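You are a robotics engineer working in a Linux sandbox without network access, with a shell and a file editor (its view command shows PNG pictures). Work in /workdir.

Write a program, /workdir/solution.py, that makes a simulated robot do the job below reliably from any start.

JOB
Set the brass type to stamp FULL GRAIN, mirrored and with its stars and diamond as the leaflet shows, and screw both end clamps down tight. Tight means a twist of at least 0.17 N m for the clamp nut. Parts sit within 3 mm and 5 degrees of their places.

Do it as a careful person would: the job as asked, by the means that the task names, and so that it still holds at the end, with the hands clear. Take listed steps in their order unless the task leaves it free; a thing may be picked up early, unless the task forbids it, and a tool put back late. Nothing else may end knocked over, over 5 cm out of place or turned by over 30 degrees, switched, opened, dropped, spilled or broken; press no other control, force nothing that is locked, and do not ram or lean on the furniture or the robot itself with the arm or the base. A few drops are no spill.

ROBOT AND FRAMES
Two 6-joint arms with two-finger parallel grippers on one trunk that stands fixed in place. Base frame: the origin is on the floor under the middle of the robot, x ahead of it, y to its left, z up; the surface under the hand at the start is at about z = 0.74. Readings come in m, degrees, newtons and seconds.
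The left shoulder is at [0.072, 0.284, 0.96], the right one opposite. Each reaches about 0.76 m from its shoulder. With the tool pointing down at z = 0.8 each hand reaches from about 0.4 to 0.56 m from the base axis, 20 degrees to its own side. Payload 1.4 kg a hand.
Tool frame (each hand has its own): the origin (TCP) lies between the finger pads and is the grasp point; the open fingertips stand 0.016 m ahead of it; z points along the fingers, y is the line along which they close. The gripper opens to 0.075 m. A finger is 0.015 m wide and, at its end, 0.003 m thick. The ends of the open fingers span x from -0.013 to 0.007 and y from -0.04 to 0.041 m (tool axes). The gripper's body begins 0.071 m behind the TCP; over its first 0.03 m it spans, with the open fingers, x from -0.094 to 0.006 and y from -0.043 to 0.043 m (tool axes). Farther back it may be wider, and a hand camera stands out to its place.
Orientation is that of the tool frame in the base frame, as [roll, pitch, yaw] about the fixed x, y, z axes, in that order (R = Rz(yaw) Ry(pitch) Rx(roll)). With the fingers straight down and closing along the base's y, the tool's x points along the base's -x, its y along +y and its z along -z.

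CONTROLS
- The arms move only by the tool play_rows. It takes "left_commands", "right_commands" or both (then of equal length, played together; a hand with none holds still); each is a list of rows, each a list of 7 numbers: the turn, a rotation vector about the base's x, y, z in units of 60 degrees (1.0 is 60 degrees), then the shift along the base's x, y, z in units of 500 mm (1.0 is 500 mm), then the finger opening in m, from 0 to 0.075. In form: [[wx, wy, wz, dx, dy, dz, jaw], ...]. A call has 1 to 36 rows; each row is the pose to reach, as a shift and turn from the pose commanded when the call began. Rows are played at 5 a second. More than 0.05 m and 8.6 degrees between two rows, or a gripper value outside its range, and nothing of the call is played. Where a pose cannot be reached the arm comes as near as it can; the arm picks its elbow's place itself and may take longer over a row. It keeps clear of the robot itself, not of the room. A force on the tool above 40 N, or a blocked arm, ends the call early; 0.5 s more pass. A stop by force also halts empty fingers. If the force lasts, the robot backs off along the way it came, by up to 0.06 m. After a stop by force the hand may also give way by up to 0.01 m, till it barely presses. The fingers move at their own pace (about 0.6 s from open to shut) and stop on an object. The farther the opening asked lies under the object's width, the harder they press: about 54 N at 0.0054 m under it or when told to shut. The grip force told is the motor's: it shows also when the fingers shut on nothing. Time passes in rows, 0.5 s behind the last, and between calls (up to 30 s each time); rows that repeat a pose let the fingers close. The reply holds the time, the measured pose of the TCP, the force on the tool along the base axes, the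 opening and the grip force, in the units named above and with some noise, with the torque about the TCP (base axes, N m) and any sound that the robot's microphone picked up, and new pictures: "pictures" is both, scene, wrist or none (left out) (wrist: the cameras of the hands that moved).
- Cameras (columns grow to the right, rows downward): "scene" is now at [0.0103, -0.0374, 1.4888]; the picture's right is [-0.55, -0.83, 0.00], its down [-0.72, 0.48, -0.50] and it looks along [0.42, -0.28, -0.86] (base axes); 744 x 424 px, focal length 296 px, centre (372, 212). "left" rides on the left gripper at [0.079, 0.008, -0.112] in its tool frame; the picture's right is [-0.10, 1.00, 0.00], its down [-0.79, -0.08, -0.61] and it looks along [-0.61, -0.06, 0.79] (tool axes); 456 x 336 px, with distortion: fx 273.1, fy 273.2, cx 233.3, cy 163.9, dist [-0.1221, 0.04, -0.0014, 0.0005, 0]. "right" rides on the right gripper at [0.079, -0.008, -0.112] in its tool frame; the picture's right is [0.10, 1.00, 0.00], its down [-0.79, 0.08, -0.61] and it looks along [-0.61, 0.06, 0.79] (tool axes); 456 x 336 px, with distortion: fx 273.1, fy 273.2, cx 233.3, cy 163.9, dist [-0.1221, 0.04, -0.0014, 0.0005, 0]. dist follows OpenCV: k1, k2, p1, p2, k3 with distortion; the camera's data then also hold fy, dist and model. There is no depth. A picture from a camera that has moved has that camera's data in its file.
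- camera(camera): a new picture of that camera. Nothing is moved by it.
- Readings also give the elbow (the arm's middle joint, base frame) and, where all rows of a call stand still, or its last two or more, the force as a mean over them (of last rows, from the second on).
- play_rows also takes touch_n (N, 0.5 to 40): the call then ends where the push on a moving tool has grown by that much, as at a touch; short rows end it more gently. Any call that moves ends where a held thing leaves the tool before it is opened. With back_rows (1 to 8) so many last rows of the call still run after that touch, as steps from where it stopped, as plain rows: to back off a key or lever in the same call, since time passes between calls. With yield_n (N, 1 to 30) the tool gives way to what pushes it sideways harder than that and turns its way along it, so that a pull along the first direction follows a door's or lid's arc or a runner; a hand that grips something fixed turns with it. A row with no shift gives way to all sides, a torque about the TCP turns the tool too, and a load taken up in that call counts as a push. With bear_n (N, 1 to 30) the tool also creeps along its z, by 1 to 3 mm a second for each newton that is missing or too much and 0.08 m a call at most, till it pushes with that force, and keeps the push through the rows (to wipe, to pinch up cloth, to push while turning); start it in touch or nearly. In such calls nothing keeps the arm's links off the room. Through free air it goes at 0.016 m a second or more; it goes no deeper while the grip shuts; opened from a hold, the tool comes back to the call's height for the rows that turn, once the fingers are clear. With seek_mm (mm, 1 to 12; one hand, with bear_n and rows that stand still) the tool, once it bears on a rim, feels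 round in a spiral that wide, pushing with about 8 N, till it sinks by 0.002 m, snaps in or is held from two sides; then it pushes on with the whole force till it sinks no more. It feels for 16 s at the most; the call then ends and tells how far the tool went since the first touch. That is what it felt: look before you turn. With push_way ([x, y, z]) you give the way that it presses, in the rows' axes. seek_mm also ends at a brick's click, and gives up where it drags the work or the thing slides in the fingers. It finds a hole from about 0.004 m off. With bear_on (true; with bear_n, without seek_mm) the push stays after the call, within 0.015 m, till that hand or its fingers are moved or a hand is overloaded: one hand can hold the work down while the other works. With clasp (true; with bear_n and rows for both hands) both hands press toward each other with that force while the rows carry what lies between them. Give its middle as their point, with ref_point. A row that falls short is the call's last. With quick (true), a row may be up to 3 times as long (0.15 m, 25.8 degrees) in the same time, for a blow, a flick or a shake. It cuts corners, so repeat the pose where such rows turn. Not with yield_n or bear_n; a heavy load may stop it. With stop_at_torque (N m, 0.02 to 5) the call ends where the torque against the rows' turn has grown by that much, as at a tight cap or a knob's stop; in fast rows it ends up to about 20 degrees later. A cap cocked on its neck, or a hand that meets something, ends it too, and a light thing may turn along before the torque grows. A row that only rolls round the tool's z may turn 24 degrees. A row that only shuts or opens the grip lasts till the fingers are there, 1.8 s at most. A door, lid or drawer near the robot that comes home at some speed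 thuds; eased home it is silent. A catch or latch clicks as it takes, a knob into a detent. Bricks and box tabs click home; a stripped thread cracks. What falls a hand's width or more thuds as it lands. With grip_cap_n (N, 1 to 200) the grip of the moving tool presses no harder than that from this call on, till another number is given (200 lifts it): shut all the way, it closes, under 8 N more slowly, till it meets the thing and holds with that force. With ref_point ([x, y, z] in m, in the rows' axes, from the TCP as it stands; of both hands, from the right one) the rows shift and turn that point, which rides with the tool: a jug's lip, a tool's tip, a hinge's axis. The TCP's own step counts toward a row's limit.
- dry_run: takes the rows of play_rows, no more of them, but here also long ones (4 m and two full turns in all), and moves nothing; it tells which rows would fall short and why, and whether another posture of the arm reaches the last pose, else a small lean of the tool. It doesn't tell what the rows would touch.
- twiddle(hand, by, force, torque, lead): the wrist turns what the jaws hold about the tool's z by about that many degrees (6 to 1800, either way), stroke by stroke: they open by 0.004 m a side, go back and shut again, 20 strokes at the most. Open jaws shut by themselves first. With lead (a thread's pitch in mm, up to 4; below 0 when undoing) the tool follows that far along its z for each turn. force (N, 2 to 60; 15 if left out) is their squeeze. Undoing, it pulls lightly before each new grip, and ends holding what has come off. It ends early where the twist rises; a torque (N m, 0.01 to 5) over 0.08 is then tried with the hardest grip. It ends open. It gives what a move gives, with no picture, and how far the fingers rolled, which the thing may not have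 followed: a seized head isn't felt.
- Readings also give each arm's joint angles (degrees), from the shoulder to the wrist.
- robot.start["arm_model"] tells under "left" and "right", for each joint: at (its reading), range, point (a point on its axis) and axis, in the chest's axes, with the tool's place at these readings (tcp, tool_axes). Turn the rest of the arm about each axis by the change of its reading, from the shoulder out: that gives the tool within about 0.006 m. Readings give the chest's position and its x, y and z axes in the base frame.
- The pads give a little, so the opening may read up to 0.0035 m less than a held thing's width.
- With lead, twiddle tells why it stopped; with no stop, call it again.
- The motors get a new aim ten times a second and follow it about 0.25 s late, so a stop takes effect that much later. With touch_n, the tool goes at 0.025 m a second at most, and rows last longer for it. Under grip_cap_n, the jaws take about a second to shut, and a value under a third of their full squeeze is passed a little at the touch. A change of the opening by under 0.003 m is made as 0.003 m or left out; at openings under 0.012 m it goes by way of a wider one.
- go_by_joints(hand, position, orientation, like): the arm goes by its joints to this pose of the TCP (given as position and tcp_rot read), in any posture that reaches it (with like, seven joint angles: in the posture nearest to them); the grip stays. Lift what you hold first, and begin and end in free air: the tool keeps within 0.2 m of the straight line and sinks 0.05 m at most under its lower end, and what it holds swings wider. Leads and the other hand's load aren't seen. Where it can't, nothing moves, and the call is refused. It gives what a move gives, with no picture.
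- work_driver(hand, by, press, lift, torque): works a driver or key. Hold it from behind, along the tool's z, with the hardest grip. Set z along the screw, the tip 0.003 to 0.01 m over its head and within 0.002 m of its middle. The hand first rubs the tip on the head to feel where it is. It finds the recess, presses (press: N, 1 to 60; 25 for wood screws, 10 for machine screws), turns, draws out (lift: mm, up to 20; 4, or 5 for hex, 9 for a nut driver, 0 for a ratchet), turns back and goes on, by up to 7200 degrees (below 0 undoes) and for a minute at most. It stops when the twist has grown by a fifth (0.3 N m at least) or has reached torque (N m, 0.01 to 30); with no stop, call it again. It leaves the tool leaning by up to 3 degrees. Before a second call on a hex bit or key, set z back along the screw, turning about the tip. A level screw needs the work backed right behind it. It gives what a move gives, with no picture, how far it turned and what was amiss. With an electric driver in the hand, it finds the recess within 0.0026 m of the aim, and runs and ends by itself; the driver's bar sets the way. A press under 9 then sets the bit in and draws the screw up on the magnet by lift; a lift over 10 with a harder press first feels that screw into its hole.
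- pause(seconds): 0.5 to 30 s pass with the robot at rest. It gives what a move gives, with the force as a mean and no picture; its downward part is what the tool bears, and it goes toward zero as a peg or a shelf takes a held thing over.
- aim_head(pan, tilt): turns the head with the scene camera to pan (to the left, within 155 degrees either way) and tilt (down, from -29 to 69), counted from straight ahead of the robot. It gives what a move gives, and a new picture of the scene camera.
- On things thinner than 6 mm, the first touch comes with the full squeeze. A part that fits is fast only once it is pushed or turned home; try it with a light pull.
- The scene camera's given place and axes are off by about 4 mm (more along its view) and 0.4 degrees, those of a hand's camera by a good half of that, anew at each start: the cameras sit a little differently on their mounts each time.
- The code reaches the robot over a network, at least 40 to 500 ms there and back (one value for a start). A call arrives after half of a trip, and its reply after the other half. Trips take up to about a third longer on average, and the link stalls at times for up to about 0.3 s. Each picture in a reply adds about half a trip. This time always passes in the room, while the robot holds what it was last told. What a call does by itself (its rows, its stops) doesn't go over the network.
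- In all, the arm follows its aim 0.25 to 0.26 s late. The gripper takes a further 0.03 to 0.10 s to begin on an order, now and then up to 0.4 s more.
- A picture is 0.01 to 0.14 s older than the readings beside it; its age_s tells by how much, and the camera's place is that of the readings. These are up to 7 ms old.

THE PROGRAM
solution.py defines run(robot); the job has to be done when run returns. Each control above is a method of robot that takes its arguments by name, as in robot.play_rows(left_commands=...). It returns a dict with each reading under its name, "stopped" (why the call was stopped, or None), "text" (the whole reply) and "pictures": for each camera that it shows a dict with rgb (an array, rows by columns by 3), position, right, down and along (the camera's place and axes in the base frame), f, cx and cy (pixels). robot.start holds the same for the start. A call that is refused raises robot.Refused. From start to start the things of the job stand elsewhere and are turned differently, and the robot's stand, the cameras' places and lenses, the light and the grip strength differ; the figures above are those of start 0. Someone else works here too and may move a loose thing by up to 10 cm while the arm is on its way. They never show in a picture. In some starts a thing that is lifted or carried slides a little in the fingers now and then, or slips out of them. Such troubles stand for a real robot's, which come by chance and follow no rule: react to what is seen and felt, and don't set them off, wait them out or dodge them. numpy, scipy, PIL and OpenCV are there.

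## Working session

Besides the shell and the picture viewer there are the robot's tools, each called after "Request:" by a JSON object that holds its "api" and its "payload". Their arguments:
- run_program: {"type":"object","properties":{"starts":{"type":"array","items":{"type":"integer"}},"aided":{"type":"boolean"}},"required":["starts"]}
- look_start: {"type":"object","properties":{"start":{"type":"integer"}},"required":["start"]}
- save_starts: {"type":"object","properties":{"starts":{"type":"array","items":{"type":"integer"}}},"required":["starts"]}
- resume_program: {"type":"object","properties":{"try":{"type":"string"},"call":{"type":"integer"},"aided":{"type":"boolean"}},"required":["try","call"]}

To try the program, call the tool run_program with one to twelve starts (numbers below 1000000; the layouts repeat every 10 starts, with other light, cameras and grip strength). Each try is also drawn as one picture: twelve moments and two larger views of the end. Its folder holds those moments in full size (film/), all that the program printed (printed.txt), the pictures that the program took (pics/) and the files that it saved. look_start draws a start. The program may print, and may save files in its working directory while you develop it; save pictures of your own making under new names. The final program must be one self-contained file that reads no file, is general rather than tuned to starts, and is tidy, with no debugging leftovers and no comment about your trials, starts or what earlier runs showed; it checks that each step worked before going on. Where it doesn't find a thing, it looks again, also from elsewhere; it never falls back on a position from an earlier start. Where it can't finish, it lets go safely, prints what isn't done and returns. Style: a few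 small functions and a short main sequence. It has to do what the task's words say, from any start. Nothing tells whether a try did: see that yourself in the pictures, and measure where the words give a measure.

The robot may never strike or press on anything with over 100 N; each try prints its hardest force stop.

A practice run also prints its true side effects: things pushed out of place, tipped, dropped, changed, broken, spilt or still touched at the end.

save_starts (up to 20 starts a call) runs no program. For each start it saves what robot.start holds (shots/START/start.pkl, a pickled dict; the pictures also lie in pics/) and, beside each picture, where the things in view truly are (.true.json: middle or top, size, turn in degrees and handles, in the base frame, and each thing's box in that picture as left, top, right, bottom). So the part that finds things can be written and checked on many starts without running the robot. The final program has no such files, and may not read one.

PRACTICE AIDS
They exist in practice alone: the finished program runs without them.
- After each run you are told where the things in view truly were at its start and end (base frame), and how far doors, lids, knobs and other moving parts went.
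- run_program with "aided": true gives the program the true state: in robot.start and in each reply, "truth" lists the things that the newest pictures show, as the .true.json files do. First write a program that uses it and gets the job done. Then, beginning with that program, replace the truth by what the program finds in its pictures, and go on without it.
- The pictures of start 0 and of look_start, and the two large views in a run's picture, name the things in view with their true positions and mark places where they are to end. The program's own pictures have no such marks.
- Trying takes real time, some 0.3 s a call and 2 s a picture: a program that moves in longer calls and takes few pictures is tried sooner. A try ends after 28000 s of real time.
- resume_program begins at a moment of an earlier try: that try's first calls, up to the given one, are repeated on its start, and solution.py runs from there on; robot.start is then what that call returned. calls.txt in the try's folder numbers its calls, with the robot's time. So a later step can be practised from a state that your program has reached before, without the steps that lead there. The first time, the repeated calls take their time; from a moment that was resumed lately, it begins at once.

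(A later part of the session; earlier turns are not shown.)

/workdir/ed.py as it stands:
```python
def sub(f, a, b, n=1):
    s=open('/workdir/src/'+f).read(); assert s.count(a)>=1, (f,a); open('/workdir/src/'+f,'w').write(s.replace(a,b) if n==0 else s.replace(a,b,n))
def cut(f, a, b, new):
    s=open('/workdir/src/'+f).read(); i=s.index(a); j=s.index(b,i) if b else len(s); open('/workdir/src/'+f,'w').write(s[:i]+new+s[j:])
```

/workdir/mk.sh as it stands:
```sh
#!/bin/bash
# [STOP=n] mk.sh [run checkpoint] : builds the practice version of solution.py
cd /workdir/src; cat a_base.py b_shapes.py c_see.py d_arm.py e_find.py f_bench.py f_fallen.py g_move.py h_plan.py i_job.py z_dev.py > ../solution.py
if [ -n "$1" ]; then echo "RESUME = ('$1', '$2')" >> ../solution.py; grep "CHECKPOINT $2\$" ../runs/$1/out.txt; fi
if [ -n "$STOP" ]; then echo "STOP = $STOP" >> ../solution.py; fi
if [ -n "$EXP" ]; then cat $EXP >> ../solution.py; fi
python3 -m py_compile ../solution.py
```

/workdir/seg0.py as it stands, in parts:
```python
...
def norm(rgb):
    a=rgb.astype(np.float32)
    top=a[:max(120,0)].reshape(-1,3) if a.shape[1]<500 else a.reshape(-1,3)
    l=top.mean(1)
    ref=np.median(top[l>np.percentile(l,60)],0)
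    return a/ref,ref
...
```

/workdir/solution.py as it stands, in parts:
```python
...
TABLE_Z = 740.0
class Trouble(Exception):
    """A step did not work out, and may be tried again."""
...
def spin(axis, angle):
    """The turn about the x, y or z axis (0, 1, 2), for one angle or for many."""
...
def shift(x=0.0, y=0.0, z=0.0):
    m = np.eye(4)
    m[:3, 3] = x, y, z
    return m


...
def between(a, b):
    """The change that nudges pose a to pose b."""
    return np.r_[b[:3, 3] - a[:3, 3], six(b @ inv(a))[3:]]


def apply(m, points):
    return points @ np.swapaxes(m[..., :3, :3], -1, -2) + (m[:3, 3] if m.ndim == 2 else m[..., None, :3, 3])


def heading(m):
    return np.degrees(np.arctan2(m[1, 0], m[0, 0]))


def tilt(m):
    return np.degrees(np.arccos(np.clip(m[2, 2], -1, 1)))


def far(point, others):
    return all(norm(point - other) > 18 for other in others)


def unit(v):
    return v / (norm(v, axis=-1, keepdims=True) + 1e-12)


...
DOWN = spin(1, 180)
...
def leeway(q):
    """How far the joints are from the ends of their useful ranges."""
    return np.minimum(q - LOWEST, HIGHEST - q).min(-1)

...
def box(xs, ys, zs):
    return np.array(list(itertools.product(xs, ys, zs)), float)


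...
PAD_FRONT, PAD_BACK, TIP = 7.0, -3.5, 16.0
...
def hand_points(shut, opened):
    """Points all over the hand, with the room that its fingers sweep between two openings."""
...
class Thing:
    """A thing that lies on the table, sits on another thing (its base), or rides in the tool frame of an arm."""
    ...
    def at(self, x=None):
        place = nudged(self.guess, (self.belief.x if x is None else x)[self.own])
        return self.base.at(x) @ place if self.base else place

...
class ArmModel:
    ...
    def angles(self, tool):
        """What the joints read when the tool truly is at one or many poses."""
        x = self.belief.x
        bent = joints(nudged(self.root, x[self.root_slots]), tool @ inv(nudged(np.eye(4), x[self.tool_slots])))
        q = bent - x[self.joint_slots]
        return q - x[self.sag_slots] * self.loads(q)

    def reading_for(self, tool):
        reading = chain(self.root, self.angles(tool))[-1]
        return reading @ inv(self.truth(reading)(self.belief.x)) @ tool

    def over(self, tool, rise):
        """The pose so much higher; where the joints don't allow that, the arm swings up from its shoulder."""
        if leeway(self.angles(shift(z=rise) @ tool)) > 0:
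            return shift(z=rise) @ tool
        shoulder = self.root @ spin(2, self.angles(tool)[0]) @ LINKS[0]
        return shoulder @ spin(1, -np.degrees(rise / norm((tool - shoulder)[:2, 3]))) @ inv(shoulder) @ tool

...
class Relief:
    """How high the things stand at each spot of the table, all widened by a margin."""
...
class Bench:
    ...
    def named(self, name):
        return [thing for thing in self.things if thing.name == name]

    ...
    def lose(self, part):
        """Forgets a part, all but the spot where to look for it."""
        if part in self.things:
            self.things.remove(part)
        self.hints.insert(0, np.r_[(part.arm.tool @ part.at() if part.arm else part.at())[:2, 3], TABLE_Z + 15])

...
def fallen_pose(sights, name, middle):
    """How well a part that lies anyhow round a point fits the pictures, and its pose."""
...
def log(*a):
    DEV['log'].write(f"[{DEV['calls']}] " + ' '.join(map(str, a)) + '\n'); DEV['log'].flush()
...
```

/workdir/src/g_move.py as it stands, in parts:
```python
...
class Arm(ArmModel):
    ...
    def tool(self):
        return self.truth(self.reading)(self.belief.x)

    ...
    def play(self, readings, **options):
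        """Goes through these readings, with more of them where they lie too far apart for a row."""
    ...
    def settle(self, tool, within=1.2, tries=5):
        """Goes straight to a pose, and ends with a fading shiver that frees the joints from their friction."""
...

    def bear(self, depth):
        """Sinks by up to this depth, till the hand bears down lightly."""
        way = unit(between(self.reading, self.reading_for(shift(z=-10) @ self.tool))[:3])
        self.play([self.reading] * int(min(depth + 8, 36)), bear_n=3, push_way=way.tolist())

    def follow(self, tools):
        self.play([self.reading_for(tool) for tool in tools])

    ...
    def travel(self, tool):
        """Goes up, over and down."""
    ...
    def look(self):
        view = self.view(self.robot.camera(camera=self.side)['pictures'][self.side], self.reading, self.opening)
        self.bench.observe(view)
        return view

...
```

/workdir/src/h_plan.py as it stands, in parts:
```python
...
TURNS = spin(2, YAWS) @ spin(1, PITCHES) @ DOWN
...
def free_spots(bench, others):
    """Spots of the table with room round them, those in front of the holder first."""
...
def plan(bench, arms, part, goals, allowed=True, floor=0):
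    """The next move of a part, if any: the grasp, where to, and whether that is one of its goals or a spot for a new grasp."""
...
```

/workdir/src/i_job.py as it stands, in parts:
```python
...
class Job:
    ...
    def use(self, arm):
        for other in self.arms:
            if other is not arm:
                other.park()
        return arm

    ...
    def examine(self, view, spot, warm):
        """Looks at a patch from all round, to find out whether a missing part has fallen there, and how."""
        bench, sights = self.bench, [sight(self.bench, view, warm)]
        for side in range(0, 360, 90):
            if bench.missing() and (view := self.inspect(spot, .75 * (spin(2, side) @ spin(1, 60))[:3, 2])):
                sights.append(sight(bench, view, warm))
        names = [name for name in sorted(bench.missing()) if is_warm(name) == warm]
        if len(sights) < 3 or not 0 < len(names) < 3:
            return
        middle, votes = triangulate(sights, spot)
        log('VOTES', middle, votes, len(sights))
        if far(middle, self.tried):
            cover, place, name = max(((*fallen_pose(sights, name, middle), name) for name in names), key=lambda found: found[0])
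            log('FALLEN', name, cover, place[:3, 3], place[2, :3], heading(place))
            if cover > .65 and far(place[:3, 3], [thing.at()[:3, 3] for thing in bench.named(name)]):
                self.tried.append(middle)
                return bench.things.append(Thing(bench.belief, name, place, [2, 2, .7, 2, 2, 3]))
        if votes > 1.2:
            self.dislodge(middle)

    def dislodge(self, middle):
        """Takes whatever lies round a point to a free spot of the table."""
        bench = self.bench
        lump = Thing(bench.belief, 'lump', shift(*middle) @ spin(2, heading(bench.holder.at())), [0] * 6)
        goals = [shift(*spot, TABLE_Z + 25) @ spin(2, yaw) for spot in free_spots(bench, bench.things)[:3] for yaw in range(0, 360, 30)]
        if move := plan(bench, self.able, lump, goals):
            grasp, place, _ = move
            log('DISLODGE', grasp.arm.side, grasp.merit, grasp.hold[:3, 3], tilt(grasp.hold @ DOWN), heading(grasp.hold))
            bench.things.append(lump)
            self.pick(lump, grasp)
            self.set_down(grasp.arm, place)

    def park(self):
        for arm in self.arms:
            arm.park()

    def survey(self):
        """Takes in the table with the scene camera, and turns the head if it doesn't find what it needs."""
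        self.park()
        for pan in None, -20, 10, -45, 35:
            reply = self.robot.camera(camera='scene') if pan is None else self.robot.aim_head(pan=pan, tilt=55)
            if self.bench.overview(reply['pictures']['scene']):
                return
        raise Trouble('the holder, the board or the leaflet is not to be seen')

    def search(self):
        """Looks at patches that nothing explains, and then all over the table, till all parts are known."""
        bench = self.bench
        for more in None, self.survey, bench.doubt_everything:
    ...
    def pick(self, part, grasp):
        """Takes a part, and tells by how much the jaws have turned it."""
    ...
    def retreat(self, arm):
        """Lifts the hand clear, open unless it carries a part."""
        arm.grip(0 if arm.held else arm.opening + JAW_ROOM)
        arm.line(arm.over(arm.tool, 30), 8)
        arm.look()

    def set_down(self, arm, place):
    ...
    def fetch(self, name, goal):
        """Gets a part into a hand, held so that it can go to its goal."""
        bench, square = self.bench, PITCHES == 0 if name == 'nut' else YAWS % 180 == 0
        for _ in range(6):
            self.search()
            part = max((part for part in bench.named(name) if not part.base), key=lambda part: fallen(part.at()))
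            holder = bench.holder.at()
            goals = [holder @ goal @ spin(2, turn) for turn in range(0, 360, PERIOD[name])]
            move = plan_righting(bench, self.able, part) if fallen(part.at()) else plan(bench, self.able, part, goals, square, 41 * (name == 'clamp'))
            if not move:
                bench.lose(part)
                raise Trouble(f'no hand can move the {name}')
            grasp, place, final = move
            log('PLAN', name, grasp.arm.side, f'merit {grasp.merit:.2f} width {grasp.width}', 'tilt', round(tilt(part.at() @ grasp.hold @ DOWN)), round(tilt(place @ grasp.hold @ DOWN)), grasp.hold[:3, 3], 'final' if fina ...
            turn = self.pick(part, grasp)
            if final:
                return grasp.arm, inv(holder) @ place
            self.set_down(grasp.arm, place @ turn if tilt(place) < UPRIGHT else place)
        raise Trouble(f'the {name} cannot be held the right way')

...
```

Request:
{"api": "run_program", "payload": {"starts": [135,120,121], "aided": true}}

```text
start 135: the program ran to its end; ended at 1354 s after 587 calls; force stops 0; side effects: none; picture: runs/051_start135/film.png
truly, at the start (base frame, m): letter f type middle [0.618, -0.285, 0.752], turned -20.0 degrees; letter u type middle [0.27, -0.109, 0.752], turned 11.0 degrees; letter l type middle [0.354, -0.109, 0.752], turned 88.0 degrees; letter l type middle [0.544, -0.336, 0.752], turned -155.0 degrees; diamond type middle [0.389, -0.007, 0.752], turned 54.0 degrees; letter g type middle [0.547, 0.012, 0.752], turned -124.0 degrees; letter r type middle [0.619, 0.003, 0.752], turned 175.0 degrees; letter a type middle [0.4, -0.073, 0.752], turned -89.0 degrees; letter i type middle [0.364, -0.229, 0.752], turned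 123.0 degrees; letter n type middle [0.374, -0.281, 0.752], turned 146.0 degrees; star type middle [0.623, -0.237, 0.752], turned 78.0 degrees; end clamp middle [0.463, 0.262, 0.757], turned 162.0 degrees; end clamp middle [0.591, 0.08, 0.757], turned -66.0 degrees; clamp nut middle [0.393, 0.079, 0.751], turned -24.0 degrees; clamp nut middle [0.318, -0.032, 0.751], turned 54.0 degrees; letter o type middle [0.438, -0.184, 0.761], turned -90.0 degrees
truly, at the end (base frame, m): star type middle [0.47, -0.042, 0.786], turned 90.0 degrees; letter f type middle [0.47, -0.029, 0.786], turned -90.0 degrees; letter u type middle [0.47, -0.016, 0.786], turned -90.0 degrees; letter l type middle [0.354, -0.109, 0.752], turned 88.0 degrees; letter l type middle [0.473, 0.009, 0.785], turned 0.0 degrees; diamond type middle [0.389, -0.007, 0.752], turned 54.0 degrees; letter g type middle [0.547, 0.012, 0.752], turned -124.0 degrees; letter r type middle [0.619, 0.003, 0.752], turned 175.0 degrees; letter a type middle [0.4, -0.073, 0.752], turned -89.0 degrees; letter i type middle [0.364, -0.229, 0.752], turned 123.0 degrees; letter n type middle [0.374, -0.281, 0.752], turned 146.0 degrees; star type middle [0.623, -0.237, 0.752], turned 78.0 degrees; end clamp middle [0.463, 0.262, 0.757], turned 162.0 degrees; end clamp middle [0.591, 0.08, 0.757], turned -66.0 degrees; clamp nut middle [0.394, 0.079, 0.751], turned -24.0 degrees; clamp nut middle [0.318, -0.032, 0.751], turned 54.0 degrees
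Not set in the holder: L, L, diamond, G, R, A, I, N, star, clamp, clamp, nut, nut; L not found.

start 120: the program ran to its end; ended at 1063 s after 498 calls; force stops 0; side effects: none; picture: runs/051_start120/film.png
truly, at the start (base frame, m): star type middle [0.466, -0.489, 0.752], turned 50.0 degrees; letter f type middle [0.455, -0.358, 0.752], turned -21.0 degrees; letter u type middle [0.447, -0.411, 0.752], turned 26.0 degrees; letter l type middle [0.528, -0.453, 0.752], turned 178.0 degrees; diamond type middle [0.567, -0.426, 0.752], turned 19.0 degrees; letter g type middle [0.512, -0.384, 0.752], turned 122.0 degrees; letter r type middle [0.284, -0.656, 0.752], turned 58.0 degrees; letter a type middle [0.45, -0.192, 0.752], turned -11.0 degrees; letter i type middle [0.541, -0.32, 0.752], turned 4.0 degrees; letter n type middle [0.305, -0.292, 0.752], turned 91.0 degrees; star type middle [0.391, -0.585, 0.752], turned 142.0 degrees; end clamp middle [0.519, -0.038, 0.757], turned 89.0 degrees; end clamp middle [0.606, -0.112, 0.757], turned 107.0 degrees; clamp nut middle [0.602, -0.238, 0.751], turned 23.0 degrees; clamp nut middle [0.563, -0.283, 0.751], turned 113.0 degrees; letter o type middle [0.25, -0.44, 0.761], turned -135.0 degrees
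truly, at the end (base frame, m): star type middle [0.466, -0.489, 0.752], turned 50.0 degrees; letter f type middle [0.382, -0.354, 0.786], turned -135.0 degrees; letter u type middle [0.391, -0.344, 0.786], turned -135.0 degrees; letter l type middle [0.401, -0.334, 0.786], turned -135.0 degrees; letter l type middle [0.496, -0.376, 0.747], turned 4.0 degrees; diamond type middle [0.567, -0.426, 0.752], turned 19.0 degrees; letter g type middle [0.514, -0.387, 0.752], turned 121.0 degrees; letter r type middle [0.232, -0.61, 0.752], turned 59.0 degrees; letter a type middle [0.45, -0.192, 0.752], turned -11.0 degrees; letter i type middle [0.541, -0.32, 0.752], turned 4.0 degrees; letter n type middle [0.305, -0.292, 0.752], turned 91.0 degrees; star type middle [0.373, -0.362, 0.786], turned -135.0 degrees; end clamp middle [0.519, -0.038, 0.757], turned 89.0 degrees; end clamp middle [0.606, -0.112, 0.757], turned 107.0 degrees; clamp nut middle [0.602, -0.238, 0.751], turned 23.0 degrees; clamp nut middle [0.563, -0.283, 0.751], turned 113.0 degrees
Not set in the holder: L, diamond, G, R, A, I, N, star, clamp, clamp, nut, nut; the lump is not where it was.

start 121: the program ran to its end; ended at 2377 s after 1106 calls; force stops 0; side effects: none; picture: runs/051_start121/film.png
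truly, at the start (base frame, m): star type middle [0.559, 0.121, 0.752], turned 118.0 degrees; letter f type middle [0.428, -0.053, 0.752], turned 165.0 degrees; letter u type middle [0.369, -0.027, 0.752], turned -67.0 degrees; letter l type middle [0.479, -0.405, 0.752], turned 83.0 degrees; letter l type middle [0.624, -0.21, 0.752], turned 116.0 degrees; diamond type middle [0.603, -0.175, 0.752], turned 95.0 degrees; letter g type middle [0.409, -0.403, 0.752], turned -113.0 degrees; letter r type middle [0.388, 0.117, 0.752], turned 91.0 degrees; letter a type middle [0.37, 0.048, 0.752], turned -52.0 degrees; letter i type middle [0.281, -0.154, 0.752], turned 62.0 degrees; letter n type middle [0.571, 0.009, 0.752], turned 63.0 degrees; star type middle [0.551, -0.079, 0.752], turned 126.0 degrees; end clamp middle [0.36, 0.261, 0.757], turned -14.0 degrees; end clamp middle [0.625, -0.045, 0.757], turned -169.0 degrees; clamp nut middle [0.448, 0.222, 0.751], turned -60.0 degrees; clamp nut middle [0.626, -0.124, 0.751], turned -42.0 degrees
truly, at the end (base frame, m): star type middle [0.559, 0.121, 0.752], turned 118.0 degrees; letter f type middle [0.47, -0.03, 0.786], turned -90.0 degrees; letter u type middle [0.47, -0.016, 0.786], turned -90.0 degrees; letter l type middle [0.47, 0.011, 0.786], turned -90.0 degrees; letter l type middle [0.47, -0.002, 0.786], turned -90.0 degrees; letter g type middle [0.47, 0.034, 0.786], turned -90.0 degrees; letter r type middle [0.47, 0.05, 0.786], turned -90.0 degrees; letter a type middle [0.47, 0.066, 0.786], turned -90.0 degrees; letter i type middle [0.429, 0.084, 0.744], turned 37.0 degrees; letter n type middle [0.571, 0.009, 0.752], turned 63.0 degrees; star type middle [0.47, -0.043, 0.786], turned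 90.0 degrees; end clamp middle [0.388, 0.207, 0.757], turned -7.0 degrees; end clamp middle [0.625, -0.045, 0.757], turned -169.0 degrees; clamp nut middle [0.448, 0.222, 0.751], turned -60.0 degrees; clamp nut middle [0.626, -0.124, 0.751], turned -42.0 degrees; painted tab middle [0.432, 0.438, 0.757], turned -85.0 degrees
Not set in the holder: I, N, star, clamp, clamp, nut, nut; I not found.
```

```bash
cd /workdir; for s in 135 120 121; do echo == $s; n=$(grep -n DROP runs/051_start$s/out.txt | tail -1 | cut -d: -f1); tail -n +$n runs/051_start$s/out.txt | grep -E "DROP|FOUND|FALLEN|VOTES|DISL|TROUBLE|HOPELESS|STOPPED|PLAN" | sed 's/; the commanded.*//' | cut -c1-170 | head -16; done
```

```text
== 135
[289] DROP L [ 4.61 -9.11 75.09]
[291] TROUBLE the part slipped out of the fingers
[309] VOTES [471.78  14.02 783.  ] 3.7583013 5
[309] FALLEN L 0.8231965 [462.69   8.51 778.59] [-0.84 -0.02  0.55] -1.5761698447546157
[309] FOUND L [([139.0, -116.0, 10.0], '(-0.6,-0.2,-0.5,y-0,t0/0)'), ([21.0, 2.0, 44.0], '(-0.7,-0.4,-0.1,y-2,t57/59)')] TRUE [([139.0, -116.0, 12.0], 0), ([21.0, 3.0, 45
[309] TROUBLE no hand can move the L
[327] VOTES [471.08  14.83 783.  ] 3.8452115 5
[354] VOTES [471.25  13.25 783.  ] 3.7802627 5
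[373] VOTES [469.45  13.25 783.  ] 4.3007073 5
[582] FOUND L [([139.0, -116.0, 10.0], '(-0.9,-0.3,-0.5,y-0,t0/0)')] TRUE [([139.0, -115.0, 12.0], 0), ([20.0, 3.0, 45.0], 59)]
[582] HOPELESS L not found
== 120
[335] DROP L [33.6  -2.7  75.84]
[337] TROUBLE the part slipped out of the fingers
[351] VOTES [ 498.82 -372.99  744.  ] 4.78883 5
[351] FALLEN L 0.86346924 [ 505.92 -365.86  746.5 ] [-1.  0.  0.] -62.28943549889057
[351] FOUND L [([-6.0, 96.0, 7.0], '(3.2,0.8,-0.5,y-66,t90/90)')] TRUE [([35.0, -2.0, 46.0], 0), ([-2.0, 95.0, 7.0], 90)]
[351] FOUND G [([-10.0, 117.0, 11.0], '(3.7,0.6,-0.5,y0,t0/0)')] TRUE [([-7.0, 115.0, 12.0], 0)]
[351] TROUBLE no hand can move the L
[365] VOTES [ 495.97 -373.11  744.  ] 4.8009725 5
[365] DISLODGE right -0.33947298677721305 [ 0.74 -2.78 14.74] 4.000000000000042 -74.99999999999999
[367] FOUND L [] TRUE [([35.0, -2.0, 46.0], 0), ([-2.0, 95.0, 7.0], 90)]
[367] TROUBLE the lump is not where it was
[380] VOTES [ 497.8  -371.57  744.  ] 4.800399 5
[380] DISLODGE right -1.239472986777213 [ 0.74 -2.78 14.74] 4.000000000000042 -74.99999999999999
[382] FOUND L [] TRUE [([35.0, -2.0, 46.0], 0), ([-2.0, 95.0, 7.0], 90)]
[382] TROUBLE the lump is not where it was
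[411] VOTES [ 499.09 -372.6   744.  ] 4.794035 5
== 121
[820] DROP I [-37.85  -3.01  76.51]
[822] TROUBLE the part slipped out of the fingers
[838] VOTES [425.32  83.6  744.  ] 4.875226 5
[838] FALLEN I 0.9616128 [427.6   95.78 744.  ] [-1.  0.  0.] -29.24835033217499
[838] FOUND I [([-55.0, -41.0, 4.0], '(-1.9,0.3,0.0,y-66,t90/90)')] TRUE [([-54.0, -39.0, 4.0], 90)]
[838] TROUBLE no hand can move the I
[856] VOTES [427.36  84.68 744.  ] 4.9434743 5
[899] VOTES [427.9   84.02 744.  ] 4.9161925 5
[912] VOTES [425.83  83.22 744.  ] 4.922952 5
[1101] FOUND I [] TRUE [([-54.0, -39.0, 4.0], 90)]
[1101] HOPELESS I not found
```

```bash
cd /workdir && python3 - <<'E'
from ed import *
cut('i_job.py', "        if far(middle, self.tried):\n", "    def park(self):", '''        cover, place, name = max(((*fallen_pose(sights, name, middle), name) for name in names), key=lambda found: found[0])
        log('FALLEN', name, cover, place[:3, 3], place[2, :3], heading(place))
        if cover > .65 and far(place[:3, 3], [thing.at()[:3, 3] for thing in bench.named(name)]):
            bench.things.append(Thing(bench.belief, name, place, [2, 2, .7, 2, 2, 3]))
        elif votes > 1.5:
            self.dislodge(middle)

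    def dislodge(self, middle):
        """Takes whatever lies round a point to a free spot; where the fingers don't fit round it, draws it out."""
        bench, middle = self.bench, np.r_[middle[:2], max(middle[2], TABLE_Z + 7)]
        lump = Thing(bench.belief, 'lump', shift(*middle) @ spin(2, heading(bench.holder.at())), [0] * 6)
        goals = [shift(*spot, TABLE_Z + 25) @ spin(2, yaw) for spot in free_spots(bench, bench.things)[:3] for yaw in range(0, 360, 30)]
        if move := plan(bench, self.able, lump, goals):
            grasp, place, _ = move
            log('DISLODGE', grasp.arm.side, grasp.merit, grasp.hold[:3, 3], tilt(grasp.hold @ DOWN), heading(grasp.hold))
            bench.things.append(lump)
            self.pick(lump, grasp)
            self.set_down(grasp.arm, place)
        else:
            self.drag(*plan_drag(bench, self.able, middle))

    def drag(self, arm, tool, way):
        """Presses on a part with the shut fingers, and draws it along."""
        log('DRAG', arm.side, tool[:3, 3], tilt(tool @ DOWN), way)
        self.bench.hints.insert(0, apply(tool, np.array([0, 0, TIP])) + way)
        arm.jaw = 0
        self.use(arm).travel(arm.over(tool, 45))
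        arm.look()
        arm.settle(shift(z=20) @ tool, 1.5)
        arm.bear(16)
        log('pressing', between(tool, arm.tool))
        arm.bear(2, way)
        log('dragged', between(tool, arm.tool))
        self.retreat(arm)

''')
cut('g_move.py', "    def bear(self, depth):", "    def follow(self", '''    def bear(self, depth, way=(0, 0, 0)):
        """Sinks by up to this depth, till the hand bears down lightly, while it goes a way to the side."""
        down = unit(between(self.reading, self.reading_for(shift(z=-10) @ self.tool))[:3])
        rows = [shift(*step) @ self.reading for step in np.linspace((0, 0, 0), way, int(min(depth + 8, 36)))]
        self.play(rows, bear_n=3, push_way=down.tolist())

''')
sub('i_job.py', """            if not move:
                bench.lose(part)
                raise Trouble(f'no hand can move the {name}')
""", """            middle = apply(part.at(), part.shape.middle)
            self.tried.append(middle)
            if not move or sum(norm(middle - old) < 25 for old in self.tried) > 3:
                bench.lose(part)
                self.dislodge(middle)
                continue
""")
open('src/h_plan.py','a').write('''

def plan_drag(bench, arms, middle):
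    """The arm and the pose with which to press on a part round a point, and the way along which it has the most room."""
    holder = bench.holder.at()
    paths = middle + apply(spin(2, heading(holder) + np.arange(0, 360, 15)), box(range(5, 61, 5), [0], [0]))
    blocked = np.maximum(4 - Relief(bench.things, 6).room(np.eye(4), paths[:, :, None]), 0).sum(1)
    way = paths[np.argmin(blocked + norm(paths[:, -1] - apply(holder, np.array([30, -110, 0])), axis=1) / 8), 6] - middle
    tools = shift(*middle) @ TURNS[TURNS[:, 2, 2] < -.6] @ shift(-1.75, 0, -TIP)
    relief, ends = Relief(bench.things, 1.5), [shift(z=5) @ tools, shift(*way[:2], 5) @ tools]
    room = np.min([relief.room(end, hand_points(0, 0)) for end in ends], 0)
    merits = np.array([np.min([leeway(arm.angles(end)) for end in ends], 0).clip(None, 10) / 10 for arm in arms])
    merits += np.minimum(room, 0) - tools[:, 2, 2]
    if merits.max() < 0:
        raise Trouble('a part lies where no hand gets at it')
    k, turn = np.unravel_index(merits.argmax(), merits.shape)
    return arms[k], tools[turn], way
''')
E
grep -n "CHECKPOINT t\(291\|337\|822\)" runs/051_start*/out.txt; EXP=x_drop2.py ./mk.sh 051_start135 t291; echo "DROPPED.update(range(4)); STOP = 6" >> solution.py
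```

```text
runs/051_start120/out.txt:207:[337] CHECKPOINT t337
runs/051_start121/out.txt:506:[822] CHECKPOINT t822
runs/051_start135/out.txt:173:[291] CHECKPOINT t291
[291] CHECKPOINT t291
```

Request:
{"api": "resume_program", "payload": {"try": "051_start135", "call": 291, "aided": true}}

```text
start 135: the program ran to its end; ended at 2431 s after 626 calls; force stops 0; side effects: none; picture: runs/052_start135/film.png
truly, at the start (base frame, m): letter f type middle [0.618, -0.285, 0.752], turned -20.0 degrees; letter u type middle [0.27, -0.109, 0.752], turned 11.0 degrees; letter l type middle [0.354, -0.109, 0.752], turned 88.0 degrees; letter l type middle [0.544, -0.336, 0.752], turned -155.0 degrees; diamond type middle [0.389, -0.007, 0.752], turned 54.0 degrees; letter g type middle [0.547, 0.012, 0.752], turned -124.0 degrees; letter r type middle [0.619, 0.003, 0.752], turned 175.0 degrees; letter a type middle [0.4, -0.073, 0.752], turned -89.0 degrees; letter i type middle [0.364, -0.229, 0.752], turned 123.0 degrees; letter n type middle [0.374, -0.281, 0.752], turned 146.0 degrees; star type middle [0.623, -0.237, 0.752], turned 78.0 degrees; end clamp middle [0.463, 0.262, 0.757], turned 162.0 degrees; end clamp middle [0.591, 0.08, 0.757], turned -66.0 degrees; clamp nut middle [0.393, 0.079, 0.751], turned -24.0 degrees; clamp nut middle [0.318, -0.032, 0.751], turned 54.0 degrees; letter o type middle [0.438, -0.184, 0.761], turned -90.0 degrees
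truly, at the end (base frame, m): star type middle [0.47, -0.042, 0.786], turned 90.0 degrees; letter f type middle [0.47, -0.029, 0.786], turned -90.0 degrees; letter u type middle [0.47, -0.016, 0.786], turned -90.0 degrees; letter l type middle [0.47, -0.002, 0.786], turned -90.0 degrees; letter l type middle [0.47, 0.011, 0.786], turned -90.0 degrees; diamond type middle [0.47, 0.022, 0.786], turned -90.0 degrees; letter g type middle [0.547, 0.012, 0.752], turned -124.0 degrees; letter r type middle [0.619, 0.003, 0.752], turned 175.0 degrees; letter a type middle [0.4, -0.073, 0.752], turned -89.0 degrees; letter i type middle [0.364, -0.229, 0.752], turned 123.0 degrees; letter n type middle [0.374, -0.281, 0.752], turned 146.0 degrees; star type middle [0.623, -0.237, 0.752], turned 78.0 degrees; end clamp middle [0.463, 0.262, 0.757], turned 162.0 degrees; end clamp middle [0.591, 0.08, 0.757], turned -66.0 degrees; clamp nut middle [0.39, 0.08, 0.751], turned -25.0 degrees; clamp nut middle [0.318, -0.032, 0.751], turned 54.0 degrees
 if tag == STOP: raise KeyError('stop')
                    ^^^^^^^^^^^^^^^^^^^^^^
KeyError: 'stop'
```

```bash
cd /workdir; grep -E "DROP|FOUND|FALLEN|VOTES|DISL|DRAG|pressing|dragged|TROUBLE|HOPELESS|STOPPED|PLAN" runs/052_start135/out.txt | sed 's/; the commanded.*//' | cut -c1-200 | head -70
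```

```text
[306] VOTES [471.65  14.26 783.  ] 3.7668128 5
[306] FALLEN L 0.80576 [462.43   7.69 778.86] [-0.87 -0.05  0.49] -3.3446694819958136
[306] FOUND L [([139.0, -116.0, 10.0], '(-0.6,-0.2,-0.5,y-0,t0/0)'), ([21.0, 2.0, 44.0], '(-0.6,-0.7,-0.5,y-3,t61/59)')] TRUE [([139.0, -116.0, 12.0], 0), ([21.0, 3.0, 45.0], 59)]
[306] DRAG right [470.46   9.54 800.09] 0.0 [-35.     0.01   0.  ]
[314] pressing [-1.72 -2.02  9.25 -0.54 -0.08  0.11]
[315] dragged [-35.01  -2.43  -3.01  -0.77  -0.18   0.32]
[332] VOTES [469.76  12.03 783.  ] 4.215922 5
[332] FALLEN L 0.8279381 [462.71   8.96 777.58] [-0.8   0.05  0.59] 2.3454738124741192
[332] FOUND L [([139.0, -116.0, 10.0], '(-0.6,-0.2,-0.5,y-0,t0/0)'), ([21.0, 2.0, 44.0], '(-1.0,-0.6,-0.6,y2,t54/59)')] TRUE [([139.0, -116.0, 12.0], 0), ([21.0, 3.0, 45.0], 59)]
[332] DRAG right [470.04   9.72 799.89] 0.0 [-35.     0.02   0.  ]
[340] pressing [-1.26 -0.27 10.04  0.01  0.03 -0.01]
[341] dragged [-34.94  -1.33  -2.12  -0.31   0.04   0.2 ]
[356] VOTES [469.43  11.82 783.  ] 4.2293053 5
[356] FALLEN L 0.8505785 [462.12   8.46 778.1 ] [-0.86  0.01  0.51] 1.4686845483789186
[356] FOUND L [([139.0, -116.0, 10.0], '(-0.7,-0.2,-0.5,y-0,t0/0)'), ([21.0, 2.0, 43.0], '(0.0,-0.4,-1.0,y1,t59/60)')] TRUE [([139.0, -116.0, 12.0], 0), ([21.0, 2.0, 45.0], 60)]
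[356] DRAG right [470.03   9.78 799.55] 0.0 [-35.     0.02   0.  ]
[364] pressing [ 0.39 -0.82 11.21 -0.36 -0.31  0.11]
[365] dragged [-33.87  -1.35  -0.55  -0.53  -0.17   0.31]
[380] VOTES [468.7   12.03 783.  ] 4.2739897 5
[380] FALLEN L 0.8720851 [461.34   8.21 778.7 ] [-0.86  0.03  0.5 ] 4.204506004363413
[380] FOUND L [([139.0, -116.0, 10.0], '(-0.6,-0.2,-0.5,y-0,t0/0)'), ([21.0, 1.0, 44.0], '(0.3,0.2,-0.5,y4,t60/62)')] TRUE [([139.0, -116.0, 12.0], 0), ([22.0, 1.0, 45.0], 62)]
[380] DRAG right [469.3    9.47 800.07] 0.0 [-35.     0.02   0.  ]
[384] pressing [ 0.11 -1.3  10.2  -1.02 -0.13  0.36]
[385] dragged [-34.56  -1.27  -1.59  -1.14  -0.07   0.6 ]
[400] VOTES [468.41  11.55 783.  ] 4.230526 5
[400] FALLEN L 0.8333709 [460.04   9.3  777.32] [-0.86  0.07  0.5 ] 3.996224243619851
[400] FOUND L [([139.0, -116.0, 10.0], '(-0.7,-0.2,-0.5,y-0,t0/0)'), ([21.0, -0.0, 42.0], '(-1.1,0.3,-1.9,y4,t60/62)')] TRUE [([139.0, -116.0, 12.0], 0), ([22.0, 1.0, 45.0], 62)]
[400] DRAG left [470.45   9.64 798.66] 0.0 [ 0.03 35.    0.  ]
[405] pressing [-5.43  0.26  9.9  -0.26  1.21  0.35]
[406] dragged [-3.83 34.61 -0.2  -0.08  0.97  0.7 ]
[422] VOTES [469.76  14.44 783.  ] 3.9620914 5
[422] FALLEN L 0.87883556 [462.46   9.39 777.53] [-0.81  0.02  0.58] 4.9216417547978875
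[422] FOUND L [([139.0, -116.0, 10.0], '(-0.8,-0.2,-0.5,y-0,t0/0)'), ([20.0, 2.0, 43.0], '(0.8,-0.2,-0.8,y5,t54/62)')] TRUE [([139.0, -115.0, 12.0], 0), ([20.0, 1.0, 45.0], 62)]
[422] DRAG right [469.88  11.01 799.73] 0.0 [-35.     0.07   0.  ]
[430] pressing [ 0.16 -1.1  10.61 -0.3  -0.24  0.1 ]
[431] dragged [-34.51  -1.47  -1.33  -0.61  -0.09   0.42]
[434] TROUBLE the L cannot be held the right way
[449] VOTES [468.32  13.71 783.  ] 4.3816876 5
[449] FALLEN L 0.8750315 [460.68  10.4  777.41] [-0.85  0.05  0.52] 3.808236353111488
[449] FOUND L [([139.0, -116.0, 10.0], '(-0.8,-0.2,-0.5,y-0,t0/0)'), ([20.0, 0.0, 43.0], '(-0.5,0.0,-1.6,y4,t59/62)')] TRUE [([139.0, -115.0, 12.0], 0), ([20.0, 1.0, 45.0], 62)]
[449] DRAG left [471.01  11.31 798.95] 0.0 [ 0.06 35.    0.  ]
[456] pressing [-0.3   0.18 12.63 -0.14  0.26 -0.06]
[457] dragged [-1.48 33.59  5.26 -0.22  0.72  0.38]
[471] VOTES [470.13  16.8  786.  ] 4.205726 5
[471] FALLEN L 0.8502342 [468.88   7.19 792.2 ] [-0.45 -0.29 -0.84] -82.12436085928688
[471] FOUND L [([139.0, -116.0, 10.0], '(-0.8,-0.3,-0.5,y-0,t0/0)'), ([17.0, 2.0, 43.0], '(1.0,0.6,-2.5,y-81,t147/62)')] TRUE [([139.0, -115.0, 12.0], 0), ([18.0, 1.0, 45.0], 62)]
[471] DRAG right [470.5   13.4  799.22] 0.0 [-35.     0.07   0.  ]
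[476] pressing [-0.66 -1.55 11.35 -0.54 -0.14  0.25]
[477] dragged [-34.04  -1.6   -0.05  -0.75  -0.26   0.48]
[492] VOTES [468.39  15.61 783.  ] 4.4762964 5
[492] FALLEN L 0.8589826 [460.6   12.64 777.46] [-0.85  0.07  0.51] 6.773343061485435
[492] FOUND L [([139.0, -116.0, 10.0], '(-0.9,-0.3,-0.5,y-0,t0/0)'), ([17.0, 0.0, 43.0], '(-0.5,0.1,-1.6,y7,t59/62)')] TRUE [([139.0, -115.0, 12.0], 0), ([18.0, 1.0, 45.0], 62)]
[492] DRAG left [470.96  13.41 798.94] 0.0 [ 0.09 35.    0.  ]
[497] pressing [-0.22  0.48 13.52 -0.15  0.26  0.44]
[498] dragged [-1.39 34.41  4.07 -0.24  0.86  0.77]
[512] VOTES [469.99  18.81 783.  ] 4.386546 5
[512] FALLEN L 0.88407946 [461.45  14.29 778.64] [-0.88  0.02  0.47] 5.243184125851877
[512] FOUND L [([139.0, -116.0, 10.0], '(-0.9,-0.3,-0.5,y-0,t0/0)'), ([15.0, 1.0, 43.0], '(0.6,-0.4,-1.0,y5,t62/62)')] TRUE [([139.0, -115.0, 12.0], 0), ([15.0, 1.0, 45.0], 62)]
[512] DRAG right [469.61  15.84 799.64] 0.0 [-33.83  -8.97   0.  ]
[516] pressing [-0.11 -2.06 11.11 -0.74 -0.09  0.4 ]
[517] dragged [-33.06 -12.17  -0.39  -1.04   0.11   0.5 ]
[532] VOTES [468.68  16.91 783.  ] 4.56924 5
[532] FALLEN L 0.8525588 [460.95  14.31 777.79] [-0.88  0.06  0.48] 7.824480469205073
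[532] FOUND L [([139.0, -116.0, 10.0], '(-0.8,-0.3,-0.4,y-0,t0/0)'), ([15.0, 1.0, 43.0], '(0.0,0.3,-1.7,y8,t61/62)')] TRUE [([139.0, -115.0, 12.0], 0), ([16.0, 1.0, 45.0], 62)]
[532] DRAG left [471.53  15.54 798.91] 0.0 [ 0.08 35.    0.  ]
[539] pressing [-0.28 -1.3  13.29 -0.07 -0.09  0.16]
[540] dragged [-0.87 33.04  6.11 -0.15  0.52  0.47]
[554] VOTES [472.29  19.94 783.  ] 4.451686 5
[554] FALLEN L 0.865619 [461.31  16.22 779.84] [-0.9  -0.05  0.43] -4.228531254378982
[554] FOUND L [([139.0, -116.0, 10.0], '(-0.9,-0.3,-0.4,y-0,t0/0)'), ([13.0, 1.0, 44.0], '(-0.3,-0.2,-0.2,y-3,t65/61)')] TRUE [([139.0, -115.0, 12.0], 0), ([13.0, 2.0, 45.0], 61)]
```

```bash
cd /workdir; cat mk.sh; wc -l src/*.py; cat src/z_dev.py; cat ed.py
```

```text
#!/bin/bash
# [STOP=n] mk.sh [run checkpoint] : builds the practice version of solution.py
cd /workdir/src; cat a_base.py b_shapes.py c_see.py d_arm.py e_find.py f_bench.py f_fallen.py g_move.py h_plan.py i_job.py z_dev.py > ../solution.py
if [ -n "$1" ]; then echo "RESUME = ('$1', '$2')" >> ../solution.py; grep "CHECKPOINT $2\$" ../runs/$1/out.txt; fi
if [ -n "$STOP" ]; then echo "STOP = $STOP" >> ../solution.py; fi
if [ -n "$EXP" ]; then cat $EXP >> ../solution.py; fi
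python3 -m py_compile ../solution.py
   130 src/a_base.py
   179 src/b_shapes.py
   239 src/c_see.py
    90 src/d_arm.py
    62 src/e_find.py
   183 src/f_bench.py
    73 src/f_fallen.py
   158 src/g_move.py
   177 src/h_plan.py
   403 src/i_job.py
    34 src/x_dbg.py
    20 src/x_drop.py
    30 src/x_drop2.py
    32 src/x_exp.py
    18 src/x_nut.py
    20 src/x_seek.py
    17 src/x_settle.py
    59 src/x_survey.py
    99 src/z_dev.py
  2023 total

# ================================================================ development harness
import pickle, time, traceback, os, sys
np.set_printoptions(precision=2, suppress=True, linewidth=200)
DEV = dict(truth={}, n=0, calls=0, log=None, last=None, out='.', pics=True)
def log(*a):
    DEV['log'].write(f"[{DEV['calls']}] " + ' '.join(map(str, a)) + '\n'); DEV['log'].flush()
def tname(n):
    return {'end clamp': 'clamp', 'clamp nut': 'nut', 'star type': 'star', 'diamond type': 'diamond'}.get(n, n[7].upper() if n.startswith('letter') else n)
def truth_pose(t):
    return shift(t['centre'][0] * 1000, t['centre'][1] * 1000, t['foot_top_z'][0] * 1000) @ spin(2, t['yaw'])
class Recorder:
    def __init__(s, robot, old=()):
        s.robot, s.calls, s.old, s.Refused = robot, [], list(old), getattr(robot, 'Refused', RuntimeError)
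        s.start = s.old.pop(0)[2] if s.old else robot.start
        s.calls.append(('start', {}, dict(s.start)))
    def __getattr__(s, name):
        def f(**k):
            DEV['calls'] += 1
            if s.old:
                n, k0, r = s.old.pop(0)
                if n != name: raise SystemExit(f'replay mismatch {n} {name} at {DEV["calls"]}')
            elif s.robot is None: raise SystemExit('end of replay')
            else: r = dict(getattr(s.robot, name)(**k))
            s.calls.append((name, k, r))
            if r.get('truth'): DEV['last'] = r['truth']
            if r.get('stopped'): log('  STOPPED', name, r['stopped'])
            return r
        return f
def overlay(view, things, s=2):
    im = np.clip(view.colour * .6, 0, 1)[:250, :, ::-1] ** (1 / 2.2)
    im = cv2.resize((im * 255).astype(np.uint8), None, fx=s, fy=s, interpolation=cv2.INTER_CUBIC)
    for t in things:
        if t.arm not in (None, view.arm) or t.name in ('chest', 'surroundings'): continue
        P = view.relative(t, t.belief.x)
        for u in edges(view, t.shape, P, view.bodies(things, t))[0]:
            cv2.circle(im, tuple(((u + .5) * s - .5).round().astype(int)), 0, (0, 255, 0) if t.seen else (0, 0, 255), -1)
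        m = apply(P, t.shape.middle)
        if m[2] > 30 and t.shape.radius < 40: cv2.putText(im, t.name, tuple(np.int32(view.pixels(m[None])[0] * s + (14, -14))), 0, .5, (255, 0, 0) if t.seen else (0, 0, 255), 1)
    cv2.putText(im, str(DEV['calls']), (4, 16), 0, .6, (0, 0, 255), 2)
    return im
def versus(thing, truths):
    if thing.name not in PARTS: return ''
    P = thing.arm.tool @ thing.at() if thing.arm else thing.at()
    mid = apply(P, np.array([0, 0, {'nut': 11, 'clamp': 17}.get(thing.name, 11.5)]))
    c = [(norm(d), d, t) for t in truths or () if tname(t['name']) == thing.name for d in [mid - np.multiply(t['centre'], 1000)]]
    if not c: return ''
    _, d, t = min(c, key=lambda c: c[0]); p = PERIOD[thing.name]
    return f"({d[0]:.1f},{d[1]:.1f},{d[2]:.1f},y{(heading(P) - t['yaw'] + p / 2) % p - p / 2:.0f},t{np.degrees(np.arccos(min(1, P[2, 2]))):.0f}/{t['tilt']})"
_observe = Bench.observe
def observe(self, view):
    t0, old = time.process_time(), list(self.things)
    _observe(self, view)
    log('look', view.arm.side, f'{time.process_time() - t0:.1f}s', ' '.join(('+' if t not in old else '') + t.name + ('*' if t.arm else '') + ('' if t.seen else '?') + versus(t, DEV['last']) for t in self.things if t.seen is not None and (t.seen is False or t not in old or t.arm or t.name == 'holder' or DEV.get('all'))),
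        *['-' + t.name for t in old if t not in self.things])
    if DEV['pics']: cv2.imwrite(f"{DEV['out']}/o{DEV['calls']:04d}.jpg", overlay(view, self.things))
Bench.observe = observe
def report(job):
    H = job.bench.holder.at()
    for t in job.bench.things: log(t.name, six(inv(H) @ t.at()))
    for a in job.arms: log(a.side, a.belief.x[a.slots])
RESUME = STOP = None
def checkpoint(job, tag=None):
    B, tag = job.bench, tag or len(job.placed)
    things = [dict(vars(t), belief=None, shape=[k for k, v in SHAPES.items() if v is t.shape][0], arm=t.arm and t.arm.side, base=bool(t.base)) for t in B.things]
    arms = [{k: v for k, v in vars(a).items() if k not in ('belief', 'robot', 'bench', 'reply', 'held')} for a in job.arms]
    pickle.dump((B.belief.x, B.belief.cov, B.hints, things, arms, job.placed, DEV['calls']), open(f"{DEV['out']}/ck{tag}.pkl", 'wb'))
    log('CHECKPOINT', tag)
    if tag == STOP: raise KeyError('stop')
_recover = Job.recover
def recover(job):
    checkpoint(job, f"t{DEV['calls']}")
    _recover(job)
Job.recover = recover
def restore(job):
    if not RESUME: return False
    B = job.bench
    B.belief.x, B.belief.cov, B.hints, things, arms, job.placed, DEV['calls'] = pickle.load(open(f'/workdir/runs/{RESUME[0]}/ck{RESUME[1]}.pkl', 'rb'))
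    B.things = []
    for a, d in zip(job.arms, arms): vars(a).update(d)
    for d in things:
        t = Thing.__new__(Thing); vars(t).update(d); t.belief, t.shape = B.belief, SHAPES[t.shape or t.name]; B.things.append(t)
        if t.arm:
            t.arm = job.arms[t.arm == 'left']; t.arm.held = t
            if t.arm.opening < 2 or 'left the tool' in (job.robot.start.get('stopped') or ''): B.lose(t); t.arm.held = None
    B.holder = B.named('holder')[0]; job.able = [a for a in job.arms if a.calibrated]
    for t in B.things: t.base = B.holder if t.base else None
    if 'experiment' in globals() and not experiment(job): raise KeyError('experiment over')
    if str(RESUME[1]).startswith('t'): _recover(job)
    return True
_run = run
def run(robot, old=()):
    DEV['log'] = open(DEV['out'] + '/out.txt', 'w')
    rec = Recorder(robot, old)
    try: _run(rec)
    except Hopeless as e: log('HOPELESS', e); print('HOPELESS', e)
    except Exception: log(traceback.format_exc()[-700:]); print(traceback.format_exc()[-100:])
    finally:
        if robot is not None: pickle.dump(rec.calls, open('calls.pkl', 'wb'))
def sub(f, a, b, n=1):
    s=open('/workdir/src/'+f).read(); assert s.count(a)>=1, (f,a); open('/workdir/src/'+f,'w').write(s.replace(a,b) if n==0 else s.replace(a,b,n))
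def cut(f, a, b, new):
    s=open('/workdir/src/'+f).read(); i=s.index(a); j=s.index(b,i) if b else len(s); open('/workdir/src/'+f,'w').write(s[:i]+new+s[j:])
```

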